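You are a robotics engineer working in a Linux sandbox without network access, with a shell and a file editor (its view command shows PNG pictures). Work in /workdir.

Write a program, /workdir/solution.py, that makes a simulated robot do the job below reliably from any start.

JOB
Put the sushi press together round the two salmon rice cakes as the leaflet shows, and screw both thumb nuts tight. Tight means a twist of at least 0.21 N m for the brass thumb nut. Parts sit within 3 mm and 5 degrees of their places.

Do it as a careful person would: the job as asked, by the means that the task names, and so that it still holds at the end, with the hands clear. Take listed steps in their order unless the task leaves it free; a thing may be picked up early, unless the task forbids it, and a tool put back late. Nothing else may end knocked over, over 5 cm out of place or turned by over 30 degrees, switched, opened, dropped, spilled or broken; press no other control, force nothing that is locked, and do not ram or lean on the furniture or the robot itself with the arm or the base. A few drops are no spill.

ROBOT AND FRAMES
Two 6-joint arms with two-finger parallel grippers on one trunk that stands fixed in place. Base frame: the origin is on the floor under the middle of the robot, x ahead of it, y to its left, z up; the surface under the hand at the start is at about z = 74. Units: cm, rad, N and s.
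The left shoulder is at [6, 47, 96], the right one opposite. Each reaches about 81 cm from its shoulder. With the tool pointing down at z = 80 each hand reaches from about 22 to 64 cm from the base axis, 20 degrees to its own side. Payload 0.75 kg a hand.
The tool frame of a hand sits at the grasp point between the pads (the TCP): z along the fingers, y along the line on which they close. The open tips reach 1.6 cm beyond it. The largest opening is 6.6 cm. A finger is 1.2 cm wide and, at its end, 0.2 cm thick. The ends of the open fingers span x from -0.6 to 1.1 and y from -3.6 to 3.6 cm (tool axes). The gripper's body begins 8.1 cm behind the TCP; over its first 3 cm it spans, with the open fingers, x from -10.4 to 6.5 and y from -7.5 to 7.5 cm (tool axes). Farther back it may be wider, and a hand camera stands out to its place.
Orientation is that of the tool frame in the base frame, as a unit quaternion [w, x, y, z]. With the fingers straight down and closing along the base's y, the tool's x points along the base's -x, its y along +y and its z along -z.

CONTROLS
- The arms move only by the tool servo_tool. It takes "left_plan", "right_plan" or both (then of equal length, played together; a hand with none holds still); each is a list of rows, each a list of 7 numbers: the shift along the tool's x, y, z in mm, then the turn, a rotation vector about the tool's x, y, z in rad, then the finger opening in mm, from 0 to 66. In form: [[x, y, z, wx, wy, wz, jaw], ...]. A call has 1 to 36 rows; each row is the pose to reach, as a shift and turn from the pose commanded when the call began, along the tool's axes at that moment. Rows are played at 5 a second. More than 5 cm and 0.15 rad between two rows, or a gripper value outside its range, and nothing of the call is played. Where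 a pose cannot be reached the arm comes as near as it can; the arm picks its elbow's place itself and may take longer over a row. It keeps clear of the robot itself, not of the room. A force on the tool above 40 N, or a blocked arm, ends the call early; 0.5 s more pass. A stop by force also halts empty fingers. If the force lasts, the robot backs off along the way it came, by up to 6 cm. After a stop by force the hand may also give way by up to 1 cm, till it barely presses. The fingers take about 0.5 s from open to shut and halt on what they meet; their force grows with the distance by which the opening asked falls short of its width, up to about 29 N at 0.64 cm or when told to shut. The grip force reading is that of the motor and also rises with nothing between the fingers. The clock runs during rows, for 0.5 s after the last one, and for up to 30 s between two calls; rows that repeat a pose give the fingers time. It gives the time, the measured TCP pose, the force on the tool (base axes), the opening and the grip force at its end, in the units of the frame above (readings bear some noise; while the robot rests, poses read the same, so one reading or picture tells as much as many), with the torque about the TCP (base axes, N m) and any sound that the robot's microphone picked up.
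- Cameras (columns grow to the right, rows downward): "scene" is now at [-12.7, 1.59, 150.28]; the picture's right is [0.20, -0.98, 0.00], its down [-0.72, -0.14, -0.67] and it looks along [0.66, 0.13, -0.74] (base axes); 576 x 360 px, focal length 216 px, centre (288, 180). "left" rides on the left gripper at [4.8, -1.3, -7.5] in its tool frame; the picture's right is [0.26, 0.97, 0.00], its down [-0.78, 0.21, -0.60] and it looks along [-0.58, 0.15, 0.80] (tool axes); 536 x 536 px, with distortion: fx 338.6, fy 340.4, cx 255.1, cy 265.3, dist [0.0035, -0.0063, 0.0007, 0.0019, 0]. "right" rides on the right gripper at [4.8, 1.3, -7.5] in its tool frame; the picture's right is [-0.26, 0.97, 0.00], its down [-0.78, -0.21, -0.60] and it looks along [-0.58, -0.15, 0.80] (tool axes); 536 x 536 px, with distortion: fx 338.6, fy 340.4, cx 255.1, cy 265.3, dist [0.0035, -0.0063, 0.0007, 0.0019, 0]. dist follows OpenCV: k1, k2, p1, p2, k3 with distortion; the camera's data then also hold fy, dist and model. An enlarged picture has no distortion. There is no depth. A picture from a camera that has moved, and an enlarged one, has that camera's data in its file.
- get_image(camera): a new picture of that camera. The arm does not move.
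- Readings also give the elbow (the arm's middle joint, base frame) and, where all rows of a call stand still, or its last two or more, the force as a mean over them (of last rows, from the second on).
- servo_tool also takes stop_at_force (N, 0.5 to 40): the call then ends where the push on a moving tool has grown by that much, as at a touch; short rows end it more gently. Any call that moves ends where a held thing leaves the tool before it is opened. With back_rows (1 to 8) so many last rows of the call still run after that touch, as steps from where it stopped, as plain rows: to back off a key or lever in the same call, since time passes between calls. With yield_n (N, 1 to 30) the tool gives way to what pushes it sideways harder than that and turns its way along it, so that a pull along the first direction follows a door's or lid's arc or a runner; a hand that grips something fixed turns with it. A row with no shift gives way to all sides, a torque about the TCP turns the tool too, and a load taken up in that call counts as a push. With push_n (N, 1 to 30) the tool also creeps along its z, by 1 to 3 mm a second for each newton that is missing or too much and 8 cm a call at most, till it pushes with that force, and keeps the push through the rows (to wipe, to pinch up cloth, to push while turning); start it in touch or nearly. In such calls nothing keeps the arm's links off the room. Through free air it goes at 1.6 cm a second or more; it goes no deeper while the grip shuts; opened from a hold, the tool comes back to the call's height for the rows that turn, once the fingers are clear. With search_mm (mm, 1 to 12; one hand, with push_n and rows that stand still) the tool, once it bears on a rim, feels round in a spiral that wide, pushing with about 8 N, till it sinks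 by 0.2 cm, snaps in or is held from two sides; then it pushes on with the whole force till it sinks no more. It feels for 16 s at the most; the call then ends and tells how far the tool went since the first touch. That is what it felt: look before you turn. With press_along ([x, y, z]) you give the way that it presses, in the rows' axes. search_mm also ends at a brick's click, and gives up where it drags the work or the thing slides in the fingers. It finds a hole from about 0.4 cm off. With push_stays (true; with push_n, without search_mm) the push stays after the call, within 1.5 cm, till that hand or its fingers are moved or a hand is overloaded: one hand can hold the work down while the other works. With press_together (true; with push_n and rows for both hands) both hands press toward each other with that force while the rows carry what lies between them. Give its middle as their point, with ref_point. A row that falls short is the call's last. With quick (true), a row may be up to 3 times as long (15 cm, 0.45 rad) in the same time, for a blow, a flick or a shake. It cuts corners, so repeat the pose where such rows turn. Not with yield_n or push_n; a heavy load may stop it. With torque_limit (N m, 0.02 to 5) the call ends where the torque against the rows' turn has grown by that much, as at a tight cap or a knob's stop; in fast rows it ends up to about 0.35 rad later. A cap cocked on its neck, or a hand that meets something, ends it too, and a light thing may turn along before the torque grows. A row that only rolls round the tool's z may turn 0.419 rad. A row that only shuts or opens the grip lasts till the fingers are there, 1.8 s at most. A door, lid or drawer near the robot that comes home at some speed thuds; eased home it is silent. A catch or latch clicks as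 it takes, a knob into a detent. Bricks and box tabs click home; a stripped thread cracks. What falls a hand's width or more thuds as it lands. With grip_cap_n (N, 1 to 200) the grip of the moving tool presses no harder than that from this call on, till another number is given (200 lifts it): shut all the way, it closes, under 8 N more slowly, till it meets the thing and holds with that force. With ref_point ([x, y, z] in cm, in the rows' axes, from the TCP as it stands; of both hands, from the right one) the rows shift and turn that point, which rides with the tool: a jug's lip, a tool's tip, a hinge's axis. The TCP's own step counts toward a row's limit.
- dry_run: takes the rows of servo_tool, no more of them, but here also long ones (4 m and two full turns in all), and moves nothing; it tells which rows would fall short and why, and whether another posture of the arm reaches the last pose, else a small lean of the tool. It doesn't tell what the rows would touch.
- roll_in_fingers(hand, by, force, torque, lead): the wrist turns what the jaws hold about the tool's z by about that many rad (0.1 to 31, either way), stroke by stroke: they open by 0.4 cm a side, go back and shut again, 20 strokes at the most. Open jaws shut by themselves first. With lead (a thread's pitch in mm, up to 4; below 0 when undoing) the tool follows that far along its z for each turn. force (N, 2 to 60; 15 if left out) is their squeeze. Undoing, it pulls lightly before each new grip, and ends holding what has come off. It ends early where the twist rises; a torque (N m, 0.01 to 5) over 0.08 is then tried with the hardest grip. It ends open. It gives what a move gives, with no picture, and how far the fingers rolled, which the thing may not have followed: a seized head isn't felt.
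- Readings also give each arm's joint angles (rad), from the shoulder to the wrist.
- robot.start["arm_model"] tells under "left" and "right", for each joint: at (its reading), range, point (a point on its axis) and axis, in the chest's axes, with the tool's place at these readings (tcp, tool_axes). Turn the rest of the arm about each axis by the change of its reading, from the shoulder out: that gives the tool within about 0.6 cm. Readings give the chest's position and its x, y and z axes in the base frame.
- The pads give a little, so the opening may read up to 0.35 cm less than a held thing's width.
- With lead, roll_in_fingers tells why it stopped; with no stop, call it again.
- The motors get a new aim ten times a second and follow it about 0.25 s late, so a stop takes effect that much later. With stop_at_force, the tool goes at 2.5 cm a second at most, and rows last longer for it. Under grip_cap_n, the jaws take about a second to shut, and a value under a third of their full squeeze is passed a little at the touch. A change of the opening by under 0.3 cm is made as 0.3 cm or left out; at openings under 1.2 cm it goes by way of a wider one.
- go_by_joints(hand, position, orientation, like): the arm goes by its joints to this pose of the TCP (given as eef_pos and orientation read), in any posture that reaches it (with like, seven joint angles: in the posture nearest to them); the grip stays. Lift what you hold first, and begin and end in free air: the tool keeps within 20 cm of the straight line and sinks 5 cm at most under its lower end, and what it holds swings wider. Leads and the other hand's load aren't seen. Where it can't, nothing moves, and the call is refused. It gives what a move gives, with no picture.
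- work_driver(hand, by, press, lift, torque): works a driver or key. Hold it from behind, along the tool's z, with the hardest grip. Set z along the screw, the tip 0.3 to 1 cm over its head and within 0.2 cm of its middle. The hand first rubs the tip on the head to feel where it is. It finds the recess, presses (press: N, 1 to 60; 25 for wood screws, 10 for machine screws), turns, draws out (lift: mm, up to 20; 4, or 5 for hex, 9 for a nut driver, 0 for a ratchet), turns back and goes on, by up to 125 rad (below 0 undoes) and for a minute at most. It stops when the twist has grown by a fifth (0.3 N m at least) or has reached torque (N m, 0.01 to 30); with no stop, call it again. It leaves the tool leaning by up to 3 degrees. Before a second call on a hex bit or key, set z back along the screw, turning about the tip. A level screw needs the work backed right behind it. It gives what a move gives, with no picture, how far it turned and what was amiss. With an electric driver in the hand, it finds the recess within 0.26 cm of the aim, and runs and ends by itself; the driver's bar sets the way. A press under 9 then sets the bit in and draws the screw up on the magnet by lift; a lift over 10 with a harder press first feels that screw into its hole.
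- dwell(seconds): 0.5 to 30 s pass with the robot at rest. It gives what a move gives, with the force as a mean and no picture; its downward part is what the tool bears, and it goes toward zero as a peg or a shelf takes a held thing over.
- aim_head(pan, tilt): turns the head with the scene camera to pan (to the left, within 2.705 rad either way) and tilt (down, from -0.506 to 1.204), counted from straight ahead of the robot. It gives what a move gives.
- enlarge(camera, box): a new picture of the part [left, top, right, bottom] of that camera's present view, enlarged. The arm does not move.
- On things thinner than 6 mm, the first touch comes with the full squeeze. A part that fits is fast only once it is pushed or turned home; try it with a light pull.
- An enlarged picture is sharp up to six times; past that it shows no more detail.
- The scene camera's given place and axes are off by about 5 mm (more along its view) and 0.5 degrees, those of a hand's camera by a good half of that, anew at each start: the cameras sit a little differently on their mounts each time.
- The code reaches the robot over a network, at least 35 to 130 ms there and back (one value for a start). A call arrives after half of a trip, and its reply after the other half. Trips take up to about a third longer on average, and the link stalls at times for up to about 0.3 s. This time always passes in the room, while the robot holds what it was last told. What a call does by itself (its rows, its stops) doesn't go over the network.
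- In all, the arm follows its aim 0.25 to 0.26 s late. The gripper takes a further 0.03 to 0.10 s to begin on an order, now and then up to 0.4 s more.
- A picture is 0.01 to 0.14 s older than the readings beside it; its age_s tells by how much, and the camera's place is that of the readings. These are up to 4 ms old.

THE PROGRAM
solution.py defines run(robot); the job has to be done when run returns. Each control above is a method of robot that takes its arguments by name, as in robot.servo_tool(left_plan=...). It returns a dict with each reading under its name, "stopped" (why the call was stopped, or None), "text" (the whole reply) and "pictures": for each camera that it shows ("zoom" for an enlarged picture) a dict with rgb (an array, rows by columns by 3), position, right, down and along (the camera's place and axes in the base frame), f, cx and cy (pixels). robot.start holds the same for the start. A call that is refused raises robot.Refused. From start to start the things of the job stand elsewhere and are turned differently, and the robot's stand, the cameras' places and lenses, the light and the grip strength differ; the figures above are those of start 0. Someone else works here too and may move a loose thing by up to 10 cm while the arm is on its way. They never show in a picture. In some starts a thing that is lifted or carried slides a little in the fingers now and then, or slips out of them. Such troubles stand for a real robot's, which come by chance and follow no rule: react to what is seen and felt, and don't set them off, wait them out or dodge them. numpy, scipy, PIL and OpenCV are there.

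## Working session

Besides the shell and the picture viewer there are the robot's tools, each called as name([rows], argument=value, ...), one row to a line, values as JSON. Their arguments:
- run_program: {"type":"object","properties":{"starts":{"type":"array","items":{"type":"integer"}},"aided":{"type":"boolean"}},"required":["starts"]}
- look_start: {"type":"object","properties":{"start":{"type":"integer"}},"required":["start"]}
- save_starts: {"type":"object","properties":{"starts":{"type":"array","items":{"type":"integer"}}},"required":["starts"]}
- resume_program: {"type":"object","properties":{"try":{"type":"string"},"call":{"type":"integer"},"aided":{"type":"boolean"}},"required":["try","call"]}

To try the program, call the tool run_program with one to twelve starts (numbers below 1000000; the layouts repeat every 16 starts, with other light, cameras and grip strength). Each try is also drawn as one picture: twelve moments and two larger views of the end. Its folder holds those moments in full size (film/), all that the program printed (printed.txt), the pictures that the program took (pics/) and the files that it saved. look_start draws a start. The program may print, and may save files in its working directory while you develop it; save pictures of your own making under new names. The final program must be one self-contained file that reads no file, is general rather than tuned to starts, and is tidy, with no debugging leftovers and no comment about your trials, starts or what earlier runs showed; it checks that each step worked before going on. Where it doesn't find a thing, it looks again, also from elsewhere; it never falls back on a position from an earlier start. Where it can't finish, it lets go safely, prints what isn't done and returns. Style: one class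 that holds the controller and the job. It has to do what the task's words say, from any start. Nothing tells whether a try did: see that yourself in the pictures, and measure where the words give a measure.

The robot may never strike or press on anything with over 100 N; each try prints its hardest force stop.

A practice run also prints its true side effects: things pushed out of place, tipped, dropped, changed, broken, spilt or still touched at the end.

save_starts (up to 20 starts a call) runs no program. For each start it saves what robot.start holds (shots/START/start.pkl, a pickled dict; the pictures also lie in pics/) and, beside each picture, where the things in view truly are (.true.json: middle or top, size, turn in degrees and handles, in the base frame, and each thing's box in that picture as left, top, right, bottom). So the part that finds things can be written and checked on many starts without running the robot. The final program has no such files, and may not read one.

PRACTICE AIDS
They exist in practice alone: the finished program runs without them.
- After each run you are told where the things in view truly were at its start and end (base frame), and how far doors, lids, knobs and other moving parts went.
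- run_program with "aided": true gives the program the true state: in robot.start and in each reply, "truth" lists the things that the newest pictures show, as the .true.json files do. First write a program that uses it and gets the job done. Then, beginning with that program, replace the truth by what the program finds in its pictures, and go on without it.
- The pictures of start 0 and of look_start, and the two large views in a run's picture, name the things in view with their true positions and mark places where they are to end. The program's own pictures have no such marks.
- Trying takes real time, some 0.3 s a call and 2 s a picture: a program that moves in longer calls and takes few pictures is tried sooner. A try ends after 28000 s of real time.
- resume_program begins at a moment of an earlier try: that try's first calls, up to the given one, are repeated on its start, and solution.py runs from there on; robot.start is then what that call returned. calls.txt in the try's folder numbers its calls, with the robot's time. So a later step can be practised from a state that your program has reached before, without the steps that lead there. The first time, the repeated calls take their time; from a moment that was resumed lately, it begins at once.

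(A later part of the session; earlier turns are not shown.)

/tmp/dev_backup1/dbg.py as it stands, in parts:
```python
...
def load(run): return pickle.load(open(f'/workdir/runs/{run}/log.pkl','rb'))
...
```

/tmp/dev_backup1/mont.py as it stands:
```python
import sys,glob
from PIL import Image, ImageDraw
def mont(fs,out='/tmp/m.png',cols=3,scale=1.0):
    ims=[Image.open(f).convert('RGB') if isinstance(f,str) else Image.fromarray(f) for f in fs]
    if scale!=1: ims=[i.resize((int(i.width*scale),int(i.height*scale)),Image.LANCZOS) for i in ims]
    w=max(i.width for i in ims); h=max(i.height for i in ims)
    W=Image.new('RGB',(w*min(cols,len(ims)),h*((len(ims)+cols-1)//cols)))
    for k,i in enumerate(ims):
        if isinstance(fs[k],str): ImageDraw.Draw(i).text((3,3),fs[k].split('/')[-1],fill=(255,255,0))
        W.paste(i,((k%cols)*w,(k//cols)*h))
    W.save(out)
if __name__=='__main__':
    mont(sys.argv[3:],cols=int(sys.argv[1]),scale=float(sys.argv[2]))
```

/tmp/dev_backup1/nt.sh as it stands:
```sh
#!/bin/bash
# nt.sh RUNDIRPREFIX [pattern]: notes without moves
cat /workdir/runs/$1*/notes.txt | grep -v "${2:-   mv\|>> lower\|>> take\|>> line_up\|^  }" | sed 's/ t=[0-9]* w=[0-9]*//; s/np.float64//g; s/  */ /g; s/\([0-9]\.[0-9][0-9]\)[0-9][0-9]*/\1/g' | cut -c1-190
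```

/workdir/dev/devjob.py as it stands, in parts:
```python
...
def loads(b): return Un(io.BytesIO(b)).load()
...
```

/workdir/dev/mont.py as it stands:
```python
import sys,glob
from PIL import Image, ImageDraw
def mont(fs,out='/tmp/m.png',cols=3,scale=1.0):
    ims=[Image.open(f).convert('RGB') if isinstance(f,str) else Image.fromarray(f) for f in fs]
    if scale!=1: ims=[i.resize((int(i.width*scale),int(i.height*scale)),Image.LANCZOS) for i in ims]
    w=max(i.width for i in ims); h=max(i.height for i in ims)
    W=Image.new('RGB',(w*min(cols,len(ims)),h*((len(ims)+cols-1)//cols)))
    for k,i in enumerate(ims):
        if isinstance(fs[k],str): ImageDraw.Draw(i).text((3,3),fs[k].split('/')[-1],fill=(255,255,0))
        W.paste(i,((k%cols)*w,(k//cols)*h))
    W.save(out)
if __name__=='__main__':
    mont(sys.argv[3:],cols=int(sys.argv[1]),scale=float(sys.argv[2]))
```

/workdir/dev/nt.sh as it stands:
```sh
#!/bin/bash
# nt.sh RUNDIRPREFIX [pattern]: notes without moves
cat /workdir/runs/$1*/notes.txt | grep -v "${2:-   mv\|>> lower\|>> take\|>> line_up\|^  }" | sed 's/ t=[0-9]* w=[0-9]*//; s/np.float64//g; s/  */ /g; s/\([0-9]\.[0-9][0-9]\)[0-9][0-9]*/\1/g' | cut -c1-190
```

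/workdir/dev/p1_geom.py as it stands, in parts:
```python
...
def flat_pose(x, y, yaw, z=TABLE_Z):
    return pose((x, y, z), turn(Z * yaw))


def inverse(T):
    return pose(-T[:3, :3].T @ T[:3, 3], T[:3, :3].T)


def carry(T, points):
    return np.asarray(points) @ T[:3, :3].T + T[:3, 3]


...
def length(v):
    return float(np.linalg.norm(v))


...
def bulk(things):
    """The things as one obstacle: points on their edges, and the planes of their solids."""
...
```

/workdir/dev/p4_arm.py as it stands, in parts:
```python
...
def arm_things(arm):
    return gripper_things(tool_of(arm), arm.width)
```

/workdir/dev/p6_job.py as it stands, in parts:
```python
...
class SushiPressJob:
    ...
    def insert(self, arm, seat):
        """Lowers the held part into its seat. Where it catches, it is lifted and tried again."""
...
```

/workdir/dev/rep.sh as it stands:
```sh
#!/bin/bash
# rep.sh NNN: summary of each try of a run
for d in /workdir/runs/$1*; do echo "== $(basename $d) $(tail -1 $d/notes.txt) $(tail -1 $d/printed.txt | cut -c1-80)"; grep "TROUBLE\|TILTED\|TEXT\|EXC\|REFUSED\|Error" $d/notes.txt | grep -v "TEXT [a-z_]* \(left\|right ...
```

```bash
cd /workdir/dev; sed -n 300,600p p6_job.py
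```

```text
            if back:
                self.move(arm, thing.T @ grip @ pose(-Z * back))

    def take(self, arm, thing, grip):
        self.approach(arm, thing, grip.T)
        T = thing.T @ grip.T
        self.set_jaw(arm, open_width(grip))
        self.move(arm, T @ pose(-Z * 2), T @ pose(-Z * 0.5), step=1.0)
        self.settle(arm, T @ pose(-Z * 0.5), 0.2, 0.3)
        if self.lower(arm, T) > 0.35:
            raise RuntimeError(f"the fingers met something above the {thing.name}")
        self.settle(arm, T, 0.17, 0.1)
        hold = inverse(tool_of(arm)) @ thing.T
        self.set_jaw(arm, 0, grip_cap_n=CAKE_GRIP if thing.name == "cake" else FULL_GRIP)
        self.set_jaw(arm, 0)
        if not -0.3 < grip.width - arm.width < (1.1 if thing.name == "cake" else 0.5):
            raise RuntimeError(f"the grip on the {thing.name} failed")
        arm.load, arm.hold = thing, pose(hold[:3, 3] * [1, 0, 1], hold[:3, :3])
        self.move(arm, shifted(tool_of(arm), Z * 1.5), step=1.0)

    def aim_for(self, arm, goal, height=0.0):
        """The tool's pose that has the held part this high above the goal."""
        return shifted(nearest_like(arm.load.model, goal, arm.load.T) @ inverse(arm.hold), Z * height)

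    def let_go(self, arm):
        """Opens the fingers as far as there is room, and draws them up in corrected steps."""
        part, arm.load = arm.load, None
        part.model, T, fixed = MODELS[part.name], tool_of(arm), bulk(without(self.things, part))
        width = CAKE_SIDE if part.name == "cake" else arm.width + 0.1
        self.set_jaw(arm, next((width + room for room in (1.8, 1.5, 1.2, 0.9)
                                if gap_between(gripper_bulk(width + room), T, fixed, 0.3, False) > 0.15), width + 0.7))
        for height in (0.4, 1.0, 2.0, 4.0):
            self.move(arm, within_reach(arm, shifted(T, Z * height)), step=1.0)

    def spot_for(self, arm):
        """The nearest free spot on the table where the arm can stand what it holds."""
        part, others = arm.load, without(self.things, arm.load)
        spots = np.array(free_spots(part.name, others, 4.0, headings(8)))
        costs = strain(arm, spots @ inverse(arm.hold), 3.0) + 0.1 * np.linalg.norm(spots[:, :3, 3] - part.T[:3, 3], axis=1)
        fixed, opened = bulk(others), gripper_bulk(arm.width + 1.0)
        return min(spots[np.argsort(costs)[:20]], key=lambda T: tightness(gap_between(opened, T @ inverse(arm.hold), fixed, 1, False), 1))

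    def set_down(self, arm, spot):
        thing = arm.load
        self.travel(arm, shifted(spot @ inverse(arm.hold), Z * 2.5))
        self.look(arm, thing, [0.3, 0.1, 0.3, 0.03, 0.08, 0.03])
        self.lower(arm, self.aim_for(arm, spot, -0.6))
        self.let_go(arm)
        thing.T = flat_pose(*thing.T[:2, 3], yaw_of(thing.T))

    def put_down(self, way):
        """Moves a thing to a free spot on the table."""
        self.take(way.arm, way.thing, way.grip)
        self.set_down(way.arm, way.goal)

    def goal_of(self, seat):
        """Where a part has to go in. That follows the long boards' slots where these guide it."""
        shift = swing = 0.0
        if seat.name in ("short board", "block"):
            places = [carry(inverse(self.base.T), thing.T[:3, 3]) for thing in self.riders() if thing.name == "long board"]
            shift = np.mean([x for x, _, _ in places])
            swing = np.mean([-(x - shift) / y for x, y, _ in places]) * (1.0 if seat.name == "short board" else 0.5)
        return self.base.T @ shifted(seat.local @ flat_pose(0, 0, swing, 0), X * shift)

    def watch_load(self, arm, spread=STEADY):
        self.look(arm, arm.load, spread, helpers=True)

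    def line_up(self, arm, seat, height):
        """Brings the held part over its seat by what the cameras see."""
        for _ in range(4):
            self.settle(arm, self.aim_for(arm, self.goal_of(seat), height), 0.08, 0.25)
            self.watch_load(arm)
            if arm.load.support < 0.5:
                raise RuntimeError(f"the {seat.name} is not in the fingers as it was")
            off = difference(self.aim_for(arm, self.goal_of(seat), height), tool_of(arm))
            if length(off[:2]) < 0.15 and abs(off[2]) < 0.4 and length(off[3:]) < 0.015:
                return

    def sinks_to(self, arm, seat, height, dither):
        """Lowers the held part, and tells whether it got there without catching or pushing a board aside."""
        left = self.lower(arm, shifted(self.aim_for(arm, self.goal_of(seat), height), dither))
        self.watch_load(arm, SHAKEN)
        off = mismatch(arm.load.model, arm.load.T, shifted(self.goal_of(seat), Z * height))
        leaning = [max(np.hypot(*thing.T[:2, 2]), 0.55 - thing.support) for thing in self.riders()
                   if thing.name == "long board" and thing.seen > 40]
        self.note("sink", height, "left", left, "off", off, np.array(leaning))  # DEV
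        return left < 0.25 and off < 0.4 and max(leaning, default=0) < 0.05

    def insert(self, arm, seat):
        """Lowers the held part into its seat. Where it catches, it is lifted and tried again."""
        stages = [seat.entry - 0.45, seat.drop] if seat.entry > 2 else [seat.drop]
        for attempt in range(7):
            self.line_up(arm, seat, seat.entry + 0.7)
            dither = turn(Z * 2.4 * attempt) @ X * 0.03 * max(0, attempt - 2)
            if all(self.sinks_to(arm, seat, height, dither) for height in stages):
                return
            self.move(arm, self.aim_for(arm, self.goal_of(seat), seat.entry + 1.0), step=0.7)
        raise RuntimeError(f"the {seat.name} does not go in")

    def fit_part(self, way, seat):
        arm, part = way.arm, way.thing
        self.take(arm, part, way.grip)
        self.travel(arm, shifted(way.goal @ inverse(arm.hold), Z * (seat.entry + 2.5)))
        self.watch_from_aside(self.other(arm), part)
        self.watch_load(arm, CARRIED)
        self.insert(arm, seat)
        self.let_go(arm)
        self.set_jaw(arm, FULL_OPENING)
        part.T = self.home_of(part, seat)
        self.look(arm, part, DROPPED_IN, helpers=True)
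        self.note("seated", difference(part.T, self.home_of(part, seat)) * [1, 1, 1, 57, 57, 57], part.support)  # DEV
        if part.support < 0.5 or mismatch(part.model, part.T, self.home_of(part, seat)) > 0.33:
            raise RuntimeError(f"the {seat.name} did not go home")
        part.seat = seat

    def twist(self, arm, nut, angle, pitch=0.0, wound=False):
        """Turns the tool clockwise about the nut's axis, and gives the torque with which it then holds."""
        step = -angle * np.r_[Z * pitch / (2 * np.pi), Z]
        path = [nudged(tool_of(arm), step * share, nut.T[:3, 3]) for share in np.linspace(0, 1, 2 + int(abs(angle) / 0.135))[1:]]
        self.follow([arm], [path + path[-1:] * 3], wound)
        return -arm.wrench[3:] @ forward(arm, arm.q)[0][:3, 2]

    def turn_home(self, arm, nut, friction):
        """One slow stroke. Tells whether the torque rose to that of a tight nut."""
        self.set_jaw(arm, 0, grip_cap_n=FULL_GRIP)
        missing = NUT_TORQUE
        while missing > 0 and roll_of(arm) > -2.7:
            missing = NUT_TORQUE + friction - self.twist(arm, nut, np.clip(missing, 0.04, 0.27), THREAD_PITCH, True)
            self.note("turn", arm.q[5], arm.width, NUT_TORQUE - missing)  # DEV
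        return missing <= 0

    def screw_down(self, nut):
        """Spins the nut down its stud with a light grip, stroke by stroke, and tightens it by the wrist's torque."""
        def grip(height):
            line = nut.T[:3, 3] - arm.shoulder
            return tool_pose(nut.T[:3, 3] + Z * (0.75 + height), np.arctan2(line[1], line[0]) + STROKE / 2, 0, TURNING_PAD)

        arm = min(self.arms, key=lambda arm: grip_strains(arm, TURNING_GRIPS, [nut.T], 4.0).min())
        self.travel(arm, within_reach(arm, grip(4)))
        self.set_jaw(arm, 4.4)
        sweep = [thing for yaw in headings(12) for thing in gripper_things(tool_of(arm) @ flat_pose(0, 0, yaw, 2), arm.width)]
        self.watch_from_aside(self.other(arm), nut, sweep)
        self.look(arm, nut, ON_STUD, helpers=True)
        self.move(arm, grip(1.5), grip(0.2), step=0.7)
        frictions = []
        for _ in range(16):
            self.look(arm, nut, ON_STUD, helpers=True)
            nut.sunk = (self.base.T @ nut.seat.local)[2, 3] - nut.T[2, 3]
            self.note("nut", nut.sunk, nut.support, np.array(frictions))  # DEV
            if nut.support < 0.4:
                raise RuntimeError("the nut is not on its stud")
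            self.settle(arm, grip(0), 0.08, 0.05)
            self.set_jaw(arm, 0, grip_cap_n=SPINNING_GRIP)
            self.set_jaw(arm, 0)
            if abs(arm.width - 2 * NUT_RADIUS) > 0.4:
                raise RuntimeError("the grip on the nut failed")
            if nut.sunk < THREAD_LENGTH - 0.16:
                frictions.append(self.twist(arm, nut, STROKE, THREAD_PITCH))
            else:
                nut.tight = self.turn_home(arm, nut, np.clip(np.median(frictions or 0.05), 0.02, 0.12))
            self.set_jaw(arm, 4.4)
            if nut.tight:
                return self.move(arm, within_reach(arm, shifted(tool_of(arm), Z * 4)), step=1.0)
            self.twist(arm, nut, roll_of(arm) - STROKE / 2)
        raise RuntimeError("the nut does not get tight")

    # ------------------------------------------------------------ steps

    def open_seats(self):
        return without(SEATS, *(thing.seat for thing in self.riders()))

    def way_to_table(self, thing, station, keep_clear=()):
        """The best way to a free spot from which the thing can then go to its seat, or None."""
        others, seat = without(self.things, thing), next(seat for seat in self.open_seats() if seat.name == thing.name)
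        spots = free_spots(thing.name, others + list(keep_clear), 4.0, np.arange(0, thing.model.symmetry or 0.1, np.pi / 4))
        onward = onward_costs(self.arms, seat, station, spots)
        onward += 0.03 * np.array([length(T[:3, 3] - thing.T[:3, 3]) for T in spots])
        ends = [(T, onward[i]) for i in np.argsort(onward)[:200] for T in like_poses(thing.model, spots[i])]
        return best_way(self.arms, thing, *zip(*ends), GRIPS[thing.name], others, 3.0)

    def slide_base(self, path):
        """Slides the base along the path, each hand holding one post."""
        base = self.base
        holds = []
        for arm in self.arms:
            post = max((pose(X * x) for x in (POST_X, -POST_X)), key=lambda T: arm.side * (base.T @ T)[1, 3])
            costs = grip_strains(arm, POST_GRIPS, [T @ post for T in path], 1.0).max(axis=0) + grip_costs(POST_GRIPS)
            fixed, opened = bulk(self.things), gripper_bulk(4.0)
            for k in np.argsort(costs)[:30]:
                costs[k] += tightness(gap_between(opened, base.T @ post @ POST_GRIPS[k].T, fixed, 1.0), 1.0) - 100
            holds.append(post @ POST_GRIPS[int(np.argmin(costs))].T)
            self.approach(arm, base, holds[-1])
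            self.set_jaw(arm, 4.0)
        for arm, hold in zip(self.arms, holds):
            self.move(arm, base.T @ hold, step=1.0)
            self.settle(arm, base.T @ hold, 0.15, 0.3)
            self.set_jaw(arm, 0, grip_cap_n=FULL_GRIP)
            if abs(arm.width - 2 * POST_RADIUS) > 0.5:
                raise RuntimeError("the grip on a post failed")
        self.follow(self.arms, [[T @ hold for T in path] for hold in holds])
        for _ in range(2):
            self.follow(self.arms, [[path[-1] @ hold] for hold in holds], wound=True)
        base.T = path[-1]
        for arm in self.arms:
            self.set_jaw(arm, 4.0)
            self.move(arm, tool_of(arm) @ pose(-Z * 7), step=1.5)

    def fill(self, seat):
        goals, grips = like_poses(MODELS[seat.name], self.goal_of(seat)), grips_for(seat)
        parts = [thing for thing in self.loose() if thing.name == seat.name]
        parts = [part for part in parts if plate_gaps(self.base.T[None], part)[0] < 0] or parts
        ways = [best_way(self.arms, part, goals, np.zeros(len(goals)), grips, without(self.things, part), seat.entry + 2.5,
                         seat.drop) for part in parts]
        way = min(filter(None, ways), key=lambda way: way.cost, default=None)
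        self.note("way", seat.name, way and (way.arm.name, way.cost, way.grip.cost))  # DEV
        if way is not None and way.cost < 12:
            return self.fit_part(way, seat)
        relays = [self.way_to_table(part, self.base.T) for part in parts]
        relay = min(filter(None, relays), key=lambda way: way.cost, default=None)
        self.note("relay", relay and (relay.arm.name, relay.cost, relay.goal[:3, 3]))  # DEV
        if way is not None and (relay is None or way.cost < relay.cost + 3):
            return self.fit_part(way, seat)
        if relay is None:
            raise RuntimeError(f"no way to fit the {seat.name}")
        self.put_down(relay)

    def prepare(self):
        for arm in self.arms:
            self.go_to_park(arm)
        self.call("aim_head", pan=0.08, tilt=0.86)
        self.head.T = camera_pose(self.call("get_image", camera="scene")["pictures"]["scene"])
        for arm in self.arms:
            self.calibrate_mount(arm)

    def slack_nuts(self):
        return [thing for thing in self.riders() if thing.name == "nut" and not thing.tight]

    def next_step(self):
        if self.slack_nuts():
            return self.screw_down(self.slack_nuts()[0])
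        seats = self.open_seats()
        slide = best_slide(self.arms, self.base, seats, self.loose())
        if slide is None:
            self.fill(seats[0])
        elif slide.blockers:
            swept = [new_thing("base", T) for T in slide.path[::3] + slide.path[-1:]]
            self.put_down(self.way_to_table(slide.blockers[0], slide.path[-1], swept))
        else:
            self.slide_base(slide.path)

    def free_hand(self, arm):
        """After a trouble: sets down what the hand still holds, and takes the hand up and away."""
        self.set_jaw(arm, arm.jaw)
        if arm.load is not None and arm.width < 0.5:
            self.things, arm.load = without(self.things, arm.load), None
        if arm.load is not None:
            self.move(arm, within_reach(arm, shifted(tool_of(arm), Z * 5)), step=1.0)
            self.set_down(arm, self.spot_for(arm))
        elif length(difference(parked(arm), tool_of(arm))[:3]) > 5:
            self.set_jaw(arm, max(arm.jaw, arm.width + 1.0))
            self.move(arm, within_reach(arm, tool_of(arm) @ pose(-Z * 4)), step=1.0)
        self.park(arm)

    def run(self):
        self.prepare()
        self.work()

    def work(self):
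        troubles = 0
        while troubles < MOST_TROUBLES:
            try:
                self.survey()
                if not self.open_seats() and not self.slack_nuts():
                    return print("The press is together, and both nuts are tight.")
                self.next_step()
            except (RuntimeError, self.robot.Refused) as trouble:
                print(f"Trouble: {trouble}.")
                self.note("TROUBLE", trouble)  # DEV
                troubles += 1
                for arm in sorted(self.arms, key=lambda arm: arm.load is not None):
                    self.free_hand(arm)


def run(robot):
    SushiPressJob(robot).run()
```

```bash
cd /workdir/dev; ./rep.sh 027; ./nt.sh 027_start7 | awk -F'[][]' '$2>=250 && $2<=540' | grep -v "^\[[0-9]*\] scan\|>> free" | head -120
```

```text
== 027_start3 [1543 t=2081 w=1281] end The press is together, and both nuts are tight.
[1] TEXT go_by_joints 
[64] TEXT servo_tool left hand out of reach, approached as far as the arm can: row 1 (row 1: the arm can't take that pose from this posture; short by 0.0 cm and 0.052 rad) 
[529] TROUBLE the short board does not go in
[731] TROUBLE the short board does not go in
[1005] TROUBLE the block did not go home
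== 027_start5 [1049 t=1587 w=1025] end The press is together, and both nuts are tight.
[1] TEXT go_by_joints 
== 027_start6 [1213 t=1753 w=1126] end The press is together, and both nuts are tight.
[1] TEXT go_by_joints 
[667] TROUBLE the bar does not go in
== 027_start7 [1225 t=1282 w=917] end Trouble: the short board does not go in.
[1] TEXT go_by_joints 
[523] TROUBLE the short board does not go in
[796] TROUBLE the short board does not go in
[999] TROUBLE the short board does not go in
[1199] TROUBLE the short board does not go in
== 027_start8 [640 t=850 w=552] end EXC ValueError('need at least one array to concatenate')
[1] TEXT go_by_joints 
[238] TROUBLE the right hand cannot reach
[640] EXC Traceback (most recent call last):
ValueError: need at least one array to concatenate
== 027_start9 [1092 t=1581 w=1016] end The press is together, and both nuts are tight.
[1] TEXT go_by_joints 
[529] TEXT servo_tool right joints allow a turn about the tool's z of: [3.316, -2.618] | stopped in row 6 (right hand): the held thing left the tool; the commanded pose is now the measured one
[529] TROUBLE stopped in row 6 (right hand): the held thing left the tool; the commanded pose is now the measured one
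[253] look r hand [-0.01 0.03 0.01] [ 0. -0. -0.] part [ 0.02 0.01 -0.01] [-0.1 -0.2 -0.1] 1.0 54 obs [ 0.01 0.02 -0.01] [ 0. -0. -0.] 
[253] sink 3.74 left -0.05 off 0.15 [0. 0.]
[265] look r hand [-0. 0.03 -0.02] [-0. 0. -0.] part [-0.01 -0. 0.03] [ 0. -0.2 0. ] 0.71 31 obs [-0.02 -0.02 -0.02] [-0. 0. -0.] ca0.7
[265] sink 0.0 left -0.02 off 0.14 [0.]
[274] look r hand [ 0.02 -0.01 0.03] [ 0.1 -0. 0.1] part [-0.15 -0.08 -0.05] [-0.8 0.1 0.2] 0.97 91 obs [0.03 0.01 0. ] [-0. -0.1 0.1] 
[274] seated [-0.15 -0.09 -0.04 -0.81 0.07 0.23] 0.96
[283] way short board ('left', (1.13), (1.52e-32))
[283] >> fit_part short board
[285] look l hand [-0.18 -0.12 0.13] [ 0. -0.1 -0.2] 
[287] look l hand [ 0.02 -0.01 0.03] [-0. 0. -0.] 
[292] grip left 1.07
[293] grip left 1.07
[299] look l hand [ 0.03 0.06 -0.09] [ 0.1 -0.3 0.1] part [ 0.06 -0.01 0.09] [-0.1 0.1 0.2] 0.94 238 obs [-0.03 0.06 -0.02] [-0. -0.1 0.1] 
[303] look l hand [ 0.02 -0.02 -0. ] [-0.1 0. -0. ] part [-0.01 -0. 0. ] [0. 0. 0.] 0.98 221 obs [ 0.01 -0.01 0.02] [ 0. -0. -0.1] 
[309] look l hand [0.01 0.03 0.02] [ 0. 0.1 -0.1] part [ 0. 0.01 -0.04] [-0.1 0.2 0. ] 0.98 192 obs [-0.01 0. 0.01] [-0.1 0. 0. ] 
[309] sink 3.74 left -0.03 off 0.17 [0.01 0.01]
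[321] look l hand [-0.02 -0.02 -0.03] [-0. 0.1 0. ] part [-0.02 0.01 -0.01] [0.1 0.2 0.1] 0.98 129 obs [-0.03 0.03 0.02] [ 0.1 -0. -0. ] 
[321] sink 0.6 left -0.09 off 0.15 [0. 0.01]
[330] look l hand [-0.01 0.02 0.01] [ 0.1 -0. 0.1] part [-0.04 -0.04 0.01] [-0.1 0.1 0.6] 0.98 122 obs [ 0.02 0. -0.01] [-0.1 -0.1 -0. ] ca0.3
[330] seated [-0.04 -0.05 0.01 -0.13 0.08 0.63] 0.98
[338] way short board ('left', (3.54), (0.44))
[338] >> fit_part short board
[340] look l hand [-0.06 -0.05 0.03] [-0.1 0.2 -0.2] 
[342] look l hand [ 0.07 0.02 -0. ] [ 0.1 -0. 0.1] 
[347] grip left 1.07
[348] grip left 1.07
[354] look l hand [ 0.09 0.07 -0.02] [-0. 0.1 0.1] part [ 0.09 0.02 -0.01] [-0.4 0.2 0.1] 0.98 246 obs [ 0.11 -0.03 -0.01] [0. 0.3 0.2] ca0.4 ca0.7
[358] look l hand [-0.01 -0.02 -0.02] [ 0. -0. 0.] part [-0. -0. 0.01] [-0. 0.1 0.1] 0.96 211 obs [0. 0.01 0.01] [-0.1 -0. -0. ] ca0.5 ca0.6
[365] look l hand [0.05 0.01 0.04] [-0.1 -0.1 0.1] part [ 0.02 0. -0. ] [ 0.1 -0.1 0. ] 0.95 176 obs [-0. 0.01 0.01] [-0.1 0. 0. ] ca0.4 ca0.4
[365] sink 3.74 left -0.02 off 0.19 [0.03 0.02]
[374] look l hand [-0.07 -0. -0.05] [ 0. -0. 0.] part [-0.03 -0.01 -0.01] [ 0.1 0.3 -0.1] 0.98 131 obs [-0. 0.03 0.04] [ 0.1 -0. 0. ] ca0.1 ca0.4
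[374] sink 0.6 left 1.91 off 1.86 [0. 0.01]
[384] look l hand [0.01 0.01 0.01] [ 0. 0.1 -0.1] part [0.04 0.01 0.02] [0.1 0.1 0.1] 0.97 208 obs [ 0.01 -0. -0.01] [-0.1 -0. 0. ] ca0.4 ca0.6
[391] look l hand [-0.01 0. -0.01] [-0. -0. 0.] part [-0.03 -0.01 -0.02] [-0. -0.1 -0.1] 0.95 171 obs [-0.01 -0. 0. ] [-0.1 -0. 0.1] ca0.6 ca0.5
[391] sink 3.74 left -0.03 off 0.09 [0. 0.01]
[401] look l hand [-0.02 -0.01 -0. ] [-0. -0. 0.] part [-0.01 -0. 0. ] [0.1 0.2 0.1] 0.97 127 obs [-0.01 0.01 0.01] [-0. 0. 0.] ca0.1 ca0.4
[401] sink 0.6 left 1.51 off 1.51 [0. 0.01]
[408] look l hand [ 0. -0.01 0.02] [-0. 0. -0.] part [0.01 0. 0.02] [0. 0. 0.] 0.98 210 obs [ 0.03 0.02 -0.01] [ 0.1 -0.1 -0.1] ca0.3 ca0.6
[416] look l hand [-0.02 0.05 -0.05] [0. 0. 0.] part [ 0. 0. -0.01] [0.1 0.1 0.1] 0.95 164 obs [-0.01 0. 0.01] [-0. 0. -0.] ca0.2 ca0.5
[416] sink 3.74 left 0.02 off 0.07 [0.01 0.01]
[426] look l hand [ 0.01 -0.03 0.03] [ 0. -0. -0.] part [-0.01 -0.01 0.01] [0.1 0.6 0.2] 0.95 121 obs [-0.03 0. -0.01] [-0.1 0. 0.1] ca0.0 ca0.4
[426] sink 0.6 left 1.39 off 1.48 [0.01 0.02]
[432] look l hand [ 0. 0.04 -0.02] [ 0.2 0. -0.1] part [0.02 0.01 0.01] [0.1 0. 0. ] 0.97 205 obs [0.01 0.01 0.01] [0. 0. 0.] ca0.3 ca0.5
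[440] look l hand [ 0.01 -0.02 0.02] [-0.1 -0. 0. ] part [-0.02 -0.01 0.01] [ 0. 0. -0.] 0.97 173 obs [-0. -0. -0.] [-0. -0. 0.] ca0.3 ca0.5
[440] sink 3.74 left -0.07 off 0.12 [0.01 0.01]
[450] look l hand [-0.01 -0.02 0.02] [-0.1 -0. 0.1] part [-0.01 0. -0.02] [-0.2 0.4 -0.2] 0.96 125 obs [-0.01 0. -0. ] [-0. -0. 0.] ca0.1 ca0.4
[450] sink 0.6 left 1.44 off 1.46 [0.01 0.01]
[455] look l hand [ 0.02 -0.03 0.01] [-0. -0. 0.] part [0.01 0. 0. ] [-0. -0.1 -0. ] 0.98 201 obs [0.02 0.01 0. ] [ 0.1 -0. -0. ] ca0.4 ca0.6
[463] look l hand [ 0.01 0.02 -0.01] [-0.1 -0. -0. ] part [-0. -0. 0.01] [-0. 0. 0.] 0.96 159 obs [0. 0. 0.] [ 0. 0. -0.] ca0.3 ca0.5
[463] sink 3.74 left 0.00 off 0.05 [0.01 0.01]
[474] look l hand [-0.02 0.01 -0.01] [ 0. -0. 0.] part [-0.01 0. -0.02] [0.1 0.2 0.2] 0.95 128 obs [-0.01 -0. 0.01] [-0. 0. -0.] ca0.1 ca0.4
[474] sink 0.6 left 1.49 off 1.47 [0.02 0.01]
[481] look l hand [-0.03 -0. -0.01] [ 0.1 0.1 -0.2] part [ 0.01 -0. 0.03] [-0. 0.2 0. ] 0.97 201 obs [ 0.01 -0. -0.01] [0. 0. 0.] ca0.3 ca0.6
[489] look l hand [ 0.05 -0.06 0.01] [-0.2 -0.1 0.1] part [ 0. -0. -0.] [-0.1 -0. -0. ] 0.96 163 obs [-0.01 0.01 -0.01] [ 0. -0. -0.] ca0.2 ca0.4
[489] sink 3.74 left -0.24 off 0.26 [0.01 0.01]
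[499] look l hand [-0.03 0.05 0.02] [0. 0. 0.] part [-0.01 0. -0.02] [ 0.1 0.1 -0.2] 0.96 124 obs [-0.01 0. -0. ] [-0. -0. -0.] ca0.1 ca0.4
[499] sink 0.6 left 1.49 off 1.5 [0.01 0.01]
[505] look l hand [-0.03 0.02 -0. ] [ 0. 0. -0.] part [-0.01 -0. 0.01] [-0.1 0. 0. ] 0.98 195 obs [ 0.01 -0.01 -0.01] [ 0. 0. -0.] ca0.3 ca0.6
[512] look l hand [ 0.02 -0.01 -0.02] [-0. -0. 0.] part [ 0.03 0. -0. ] [-0.1 -0. -0. ] 0.93 163 obs [0. 0.01 0.01] [0. 0. 0.] ca0.3 ca0.5
[512] sink 3.74 left -0.05 off 0.12 [0. 0.01]
[522] look l hand [-0. -0.01 0.01] [-0. -0. 0.1] part [-0. 0. -0.01] [ 0. -0. -0.1] 0.96 129 obs [-0.01 -0.01 0. ] [-0. -0. 0.] ca0.1 ca0.4
[522] sink 0.6 left 1.55 off 1.57 [0. 0.01]
[523] TROUBLE the short board does not go in
[529] grip left 1.07
[532] look l hand [0. 0. 0.] [0. 0. 0.] part [-0.02 0. -0.01] [-0. -0.1 -0.2] 1.0 71 
```

```bash
cd /workdir/dev; ./nt.sh 027_start7 | awk -F'[][]' '$2>=170 && $2<=256' | grep -v "^\[[0-9]*\] scan\|>> free" | head -60; ls ../runs/027_start7/ov | tr '\n' ' ' | cut -c1-1200; python3 mont.py 1 0.8 ../runs/027_start7/ov/0274_look.jpg ../runs/027_start7/ov/0321_look.jpg ../runs/027_start7/ov/0330_look.jpg ../runs/027_start7/ov/0374_look.jpg
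```

```text
[170] way cake ('right', (0.65), (0.19))
[170] >> fit_part cake
[172] look r hand [ 0.06 -0.06 0.14] [-0.6 0.6 -0. ] 
[174] look r hand [-0.03 0. 0.06] [ 0. -0. -0.] lo0.7
[181] grip right 4.18
[182] grip right 4.18
[188] look r hand [ 0.05 -0. -0.17] [ 0.7 -0.3 -0.1] part [-0.03 -0.03 0.07] [-0.6 0. -0.8] 0.98 97 obs [0.16 0. 0.06] [ 0.1 0.1 -0.2] ca0.0
[192] look r hand [0.01 0.01 0.02] [0. 0. 0.] part [-0. 0. 0.] [-0.1 -0. -0.1] 0.98 97 obs [ 0. 0. -0.01] [ 0. 0.1 -0. ] 
[199] look r hand [-0.04 0.01 -0.01] [-0. 0. -0.] part [-0.01 0. 0. ] [-0. 0. 0.] 0.96 94 obs [-0.01 0.01 0. ] [ 0.1 0.1 -0. ] 
[199] sink 3.74 left -0.09 off 0.17 [0. 0.]
[212] look r hand [-0.01 0.01 -0.01] [-0.1 0.1 0. ] part [0. 0. 0.04] [ 0. -0.2 0.1] 0.75 36 obs [-0.01 -0.01 0. ] [-0. 0. 0.] 
[212] sink 0.0 left -0.04 off 0.25 [0. 0.]
[221] look r hand [ 0.02 -0. 0.01] [-0. -0. -0.] part [-0.1 -0.17 -0.08] [-0.6 -0.1 0.4] 1.0 91 obs [ 0. -0. 0.01] [0.1 0.1 0. ] 
[221] seated [-0.1 -0.18 -0.08 -0.57 -0.06 0.4 ] 1.0
[229] way cake ('right', (3.84), (0.44))
[229] >> fit_part cake
[231] look r hand [ 0.03 -0.11 0.15] [-0.4 0. -0. ] 
[233] look r hand [-0.05 -0. -0.02] [ 0. -0.1 0. ] 
[237] grip right 4.0
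[238] grip right 4.0
[244] look r hand [ 0.01 0.09 -0.08] [ 0.3 -0. 0.2] part [-0.14 -0.04 0.08] [-0. -0.4 -0.5] 0.95 61 obs [ 0.02 0.09 -0.04] [-0.2 -0.3 0.5] 
[248] look r hand [ 0.02 -0.01 -0.02] [-0. 0. -0.] part [-0. -0. 0.] [-0.1 0. 0. ] 1.0 57 obs [-0.01 -0.01 0. ] [-0.1 0.1 -0.1] 
[253] look r hand [-0.01 0.03 0.01] [ 0. -0. -0.] part [ 0.02 0.01 -0.01] [-0.1 -0.2 -0.1] 1.0 54 obs [ 0.01 0.02 -0.01] [ 0. -0. -0.] 
[253] sink 3.74 left -0.05 off 0.15 [0. 0.]
0010_scan.jpg 0012_look.jpg 0014_look.jpg 0024_look.jpg 0045_scan.jpg 0047_look.jpg 0049_look.jpg 0052_look.jpg 0054_look.jpg 0076_scan.jpg 0078_look.jpg 0080_look.jpg 0093_look.jpg 0097_look.jpg 0104_look.jpg 0113_look.jpg 0121_scan.jpg 0123_look.jpg 0125_look.jpg 0140_look.jpg 0145_look.jpg 0153_look.jpg 0162_look.jpg 0170_scan.jpg 0172_look.jpg 0174_look.jpg 0188_look.jpg 0192_look.jpg 0199_look.jpg 0212_look.jpg 0221_look.jpg 0229_scan.jpg 0231_look.jpg 0233_look.jpg 0244_look.jpg 0248_look.jpg 0253_look.jpg 0265_look.jpg 0274_look.jpg 0283_scan.jpg 0285_look.jpg 0287_look.jpg 0299_look.jpg 0303_look.jpg 0309_look.jpg 0321_look.jpg 0330_look.jpg 0338_scan.jpg 0340_look.jpg 0342_look.jpg 0354_look.jpg 0358_look.jpg 0365_look.jpg 0374_look.jpg 0384_look.jpg 0391_look.jpg 0401_look.jpg 0408_look.jpg 0416_look.jpg 0426_look.jpg 0432_look.jpg 0440_look.jpg 0450_look.jpg 0455_look.jpg 0463_look.jpg 0474_look.jpg 0481_look.jpg 0489_look.jpg 0499_look.jpg 0505_look.jpg 0512_look.jpg 0522_look.jpg 0532_look.jpg 0552_scan.jpg 0554_look.jpg 0556_look.jpg 0569_look.jpg 0575_look.jpg 0582_look.jpg 0593_look.jpg 0597_look.jpg 0604_look.jpg 0617_look.jpg 0626_look.jpg 0634_scan.jpg 0636_look.
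```

View /tmp/m.png

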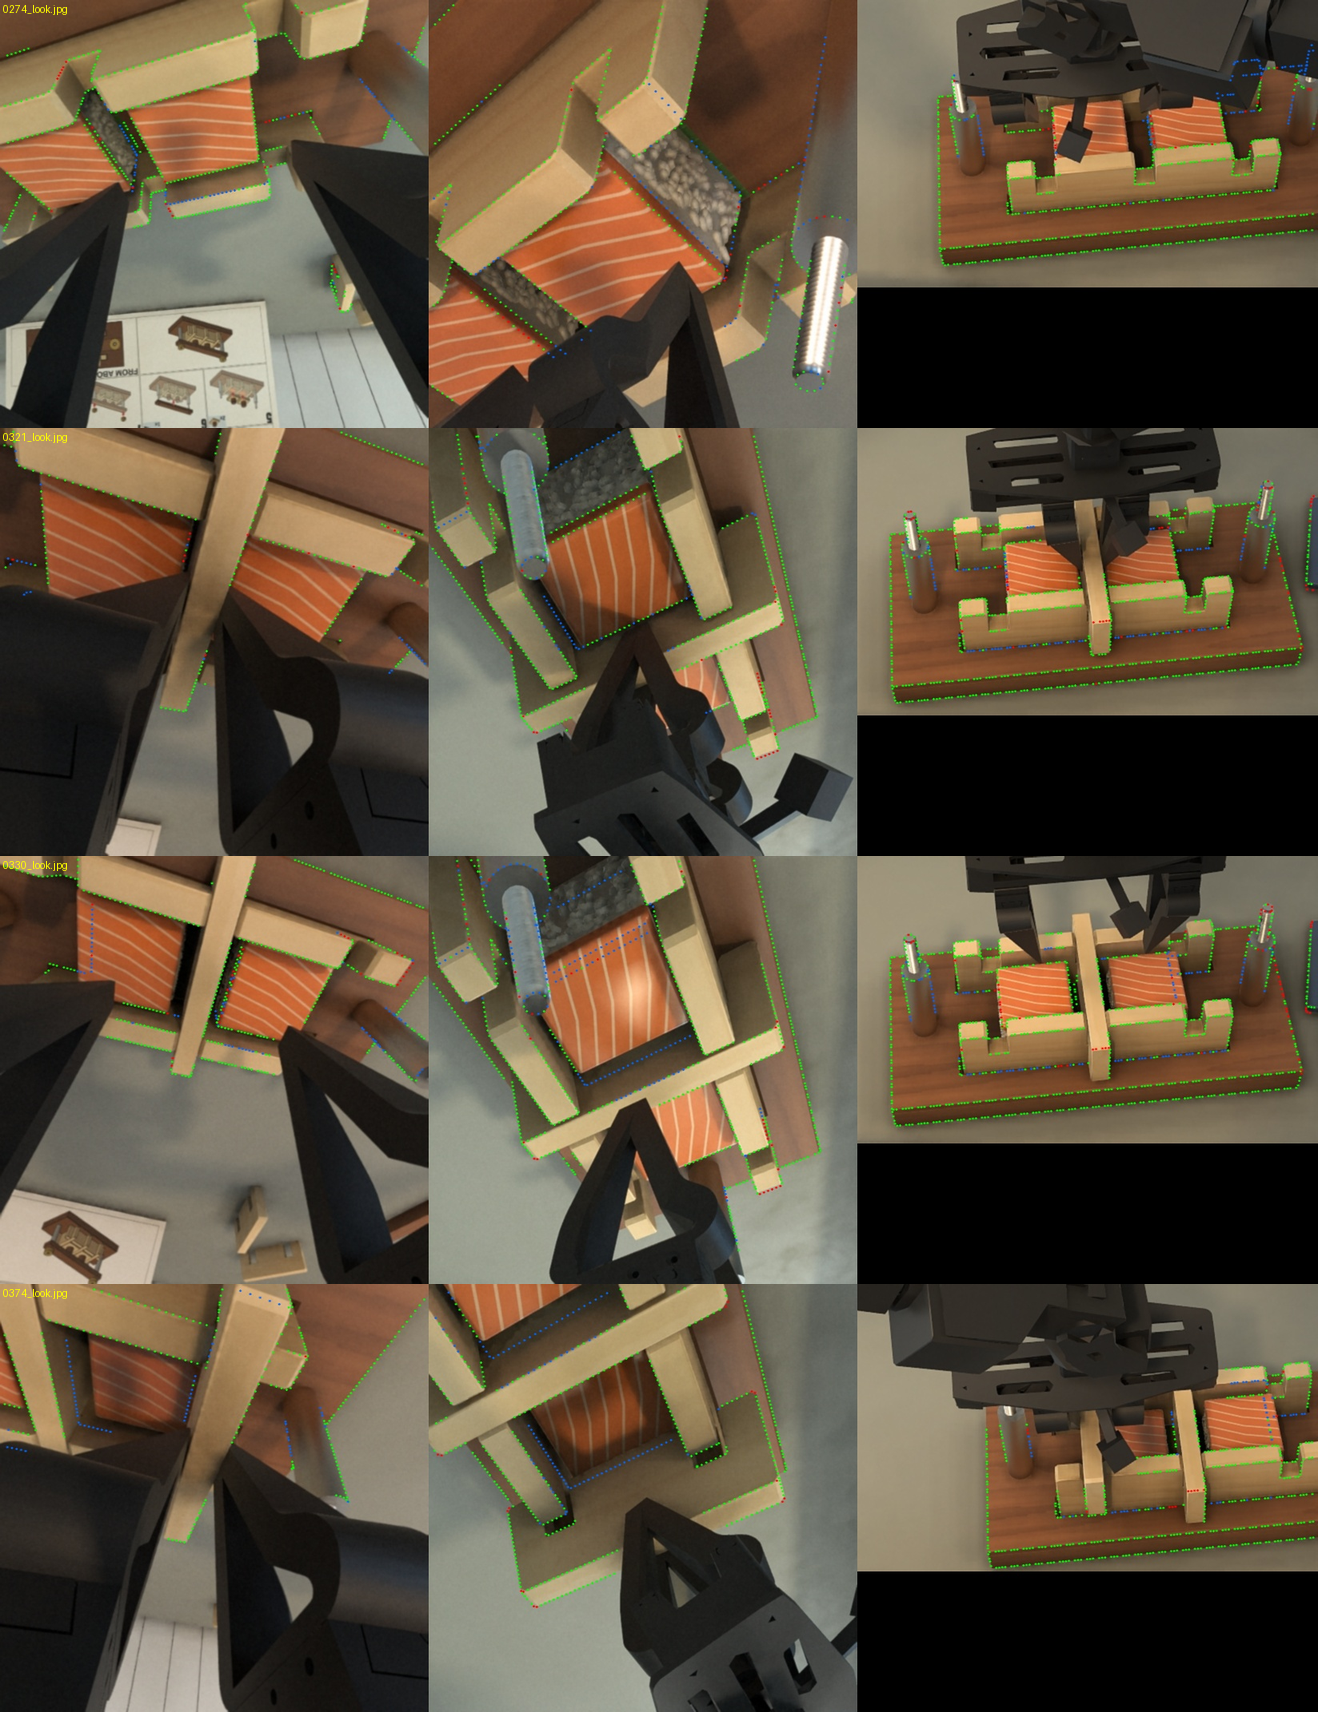

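```bash
cd /workdir/dev; cat > t_tip.py <<'EOF'
import sys,glob,pickle,re
from devjob import *
# fingertip height over base at the last sink of each short board / block
for d in sorted(glob.glob('/workdir/runs/%s*'%sys.argv[1])):
    lines=open(d+'/notes.txt').read().split('\n')
    out=[]
    for l in lines:
        m=re.match(r'\[(\d+) .*\] sink ([\d.]+) left ([-\d.]+)',l)
        if m and float(m[2])<1.5:
            st=loads(pickle.load(open(f'{d}/snap/{m[1]}.pkl','rb'))[3])
            a=[a for a in st['arms'] if a.load is not None][0]
            base=[t for t in st['things'] if t.name=='base'][0]
            if a.load.name in ('short board',):
                b=bulk(arm_things(a)[:2]); z=b.points[:,2].min()-base.T[2,3]
                out.append(f"{m[1]}:tip{z:.2f}/b{a.load.T[2,3]-base.T[2,3]-2.35:.2f}")
    print(d[-10:],*out[:8])
EOF
python3 t_tip.py 02; grep -h "seated" -B30 ../runs/02[5-7]*/notes.txt | grep "seated\|way" | awk '/way/{n=$5} /seated/{print}' | wc -l; python3 - <<'EOF'
import glob,re,pickle,sys
sys.path.insert(0,'/workdir/dev')
from devjob import *
for d in sorted(glob.glob('/workdir/runs/02[4-7]*')):
    name=None; out=[]
    for l in open(d+'/notes.txt'):
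        m=re.search(r'>> fit_part\s+(.*)',l)
        if m: name=m[1].strip()
        m=re.match(r'\[(\d+) .*\] seated',l)
        if m and name=='cake':
            b,pics,truth,after=pickle.load(open(f'{d}/snap/{m[1]}.pkl','rb')); st=loads(after)
            base=[t for t in st['things'] if t.name=='base'][0]
            c=[carry(inverse(base.T),t.T[:3,3]) for t in st['things'] if t.name=='cake']
            c=[x for x in c if abs(x[0])<5 and abs(x[1])<2]
            tr=''
            if truth:
                tb=[t for t in truth if 'base' in t['name']]
                if tb:
                    tb=tb[0]; B=flat_pose(*tb['centre'][:2],np.radians(tb['yaw']))
                    tr=[carry(inverse(B),t['centre'])[:2].round(2).tolist() for t in truth if 'cake' in t['name'] and length(np.subtract(t['centre'],tb['centre'])[:2])<6]
            out.append(f'{np.round([x[:2] for x in c],2).tolist()} truth {tr}')
    print(d[-11:],out[-1:])
EOF
```

```text
020_start0
021_start0
022_start0
023_start0
024_start0 327:tip5.70/b0.58
025_start1 317:tip5.86/b0.60 374:tip5.52/b0.52 428:tip5.55/b0.45
025_start2 335:tip5.75/b0.59 394:tip5.57/b0.52 449:tip5.60/b0.50
025_start3
025_start4 327:tip5.69/b0.54 533:tip6.03/b0.60 589:tip5.81/b0.67
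026_start3
027_start3 328:tip5.56/b0.58 388:tip7.49/b2.40 412:tip7.42/b2.30 432:tip7.45/b2.32 452:tip7.38/b2.25 478:tip7.37/b2.23 501:tip7.27/b2.16 528:tip7.38/b2.30
027_start5 322:tip5.84/b0.63 387:tip5.72/b0.63 446:tip5.63/b0.65
027_start6 326:tip5.61/b0.56 387:tip5.71/b0.60 444:tip5.58/b0.63
027_start7 321:tip5.51/b0.47 374:tip7.45/b2.46 401:tip7.09/b2.11 426:tip6.99/b2.04 450:tip6.98/b2.05 474:tip7.01/b2.07 499:tip7.03/b2.09 522:tip7.09/b2.15
027_start8 363:tip5.81/b0.51 418:tip5.51/b0.39 507:tip7.02/b1.89 530:tip5.68/b0.50
027_start9 337:tip5.85/b0.63 391:tip5.65/b0.50 455:tip5.55/b0.61
95
/024_start0 ['[[-3.19, -0.02], [3.21, -0.01]] truth [[3.1, 0.05], [-3.2, 0.06]]']
/025_start1 ['[[-3.22, -0.0], [3.16, -0.02]] truth [[-3.18, -0.04], [3.23, -0.18]]']
/025_start2 ['[[3.26, 0.03], [-3.22, 0.02]] truth [[3.2, -0.06], [-3.3, -0.04]]']
/025_start3 []
/025_start4 ['[[-3.32, -0.01], [3.24, -0.03]] truth [[3.3, 0.0], [-3.3, 0.0]]']
/026_start3 []
/027_start3 ['[[-3.13, -0.04], [3.17, -0.11]] truth [[3.0, -0.05], [-3.2, 0.06]]']
/027_start5 ['[[3.27, 0.13], [-3.25, -0.07]] truth [[3.2, 0.1], [-3.3, -0.1]]']
/027_start6 ['[[2.99, 0.06], [-3.43, 0.04]] truth [[3.55, -0.14], [-2.96, 0.02]]']
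/027_start7 ['[[3.14, 0.16], [-3.34, 0.0]] truth [[3.32, -0.24], [-3.1, -0.21]]']
/027_start8 ['[[-3.15, 0.08], [3.24, 0.04]] truth [[3.06, -0.04], [-3.28, -0.02]]']
/027_start9 ['[[-3.11, -0.05], [3.23, 0.08]] truth [[3.0, 0.1], [-3.3, -0.1]]']
```

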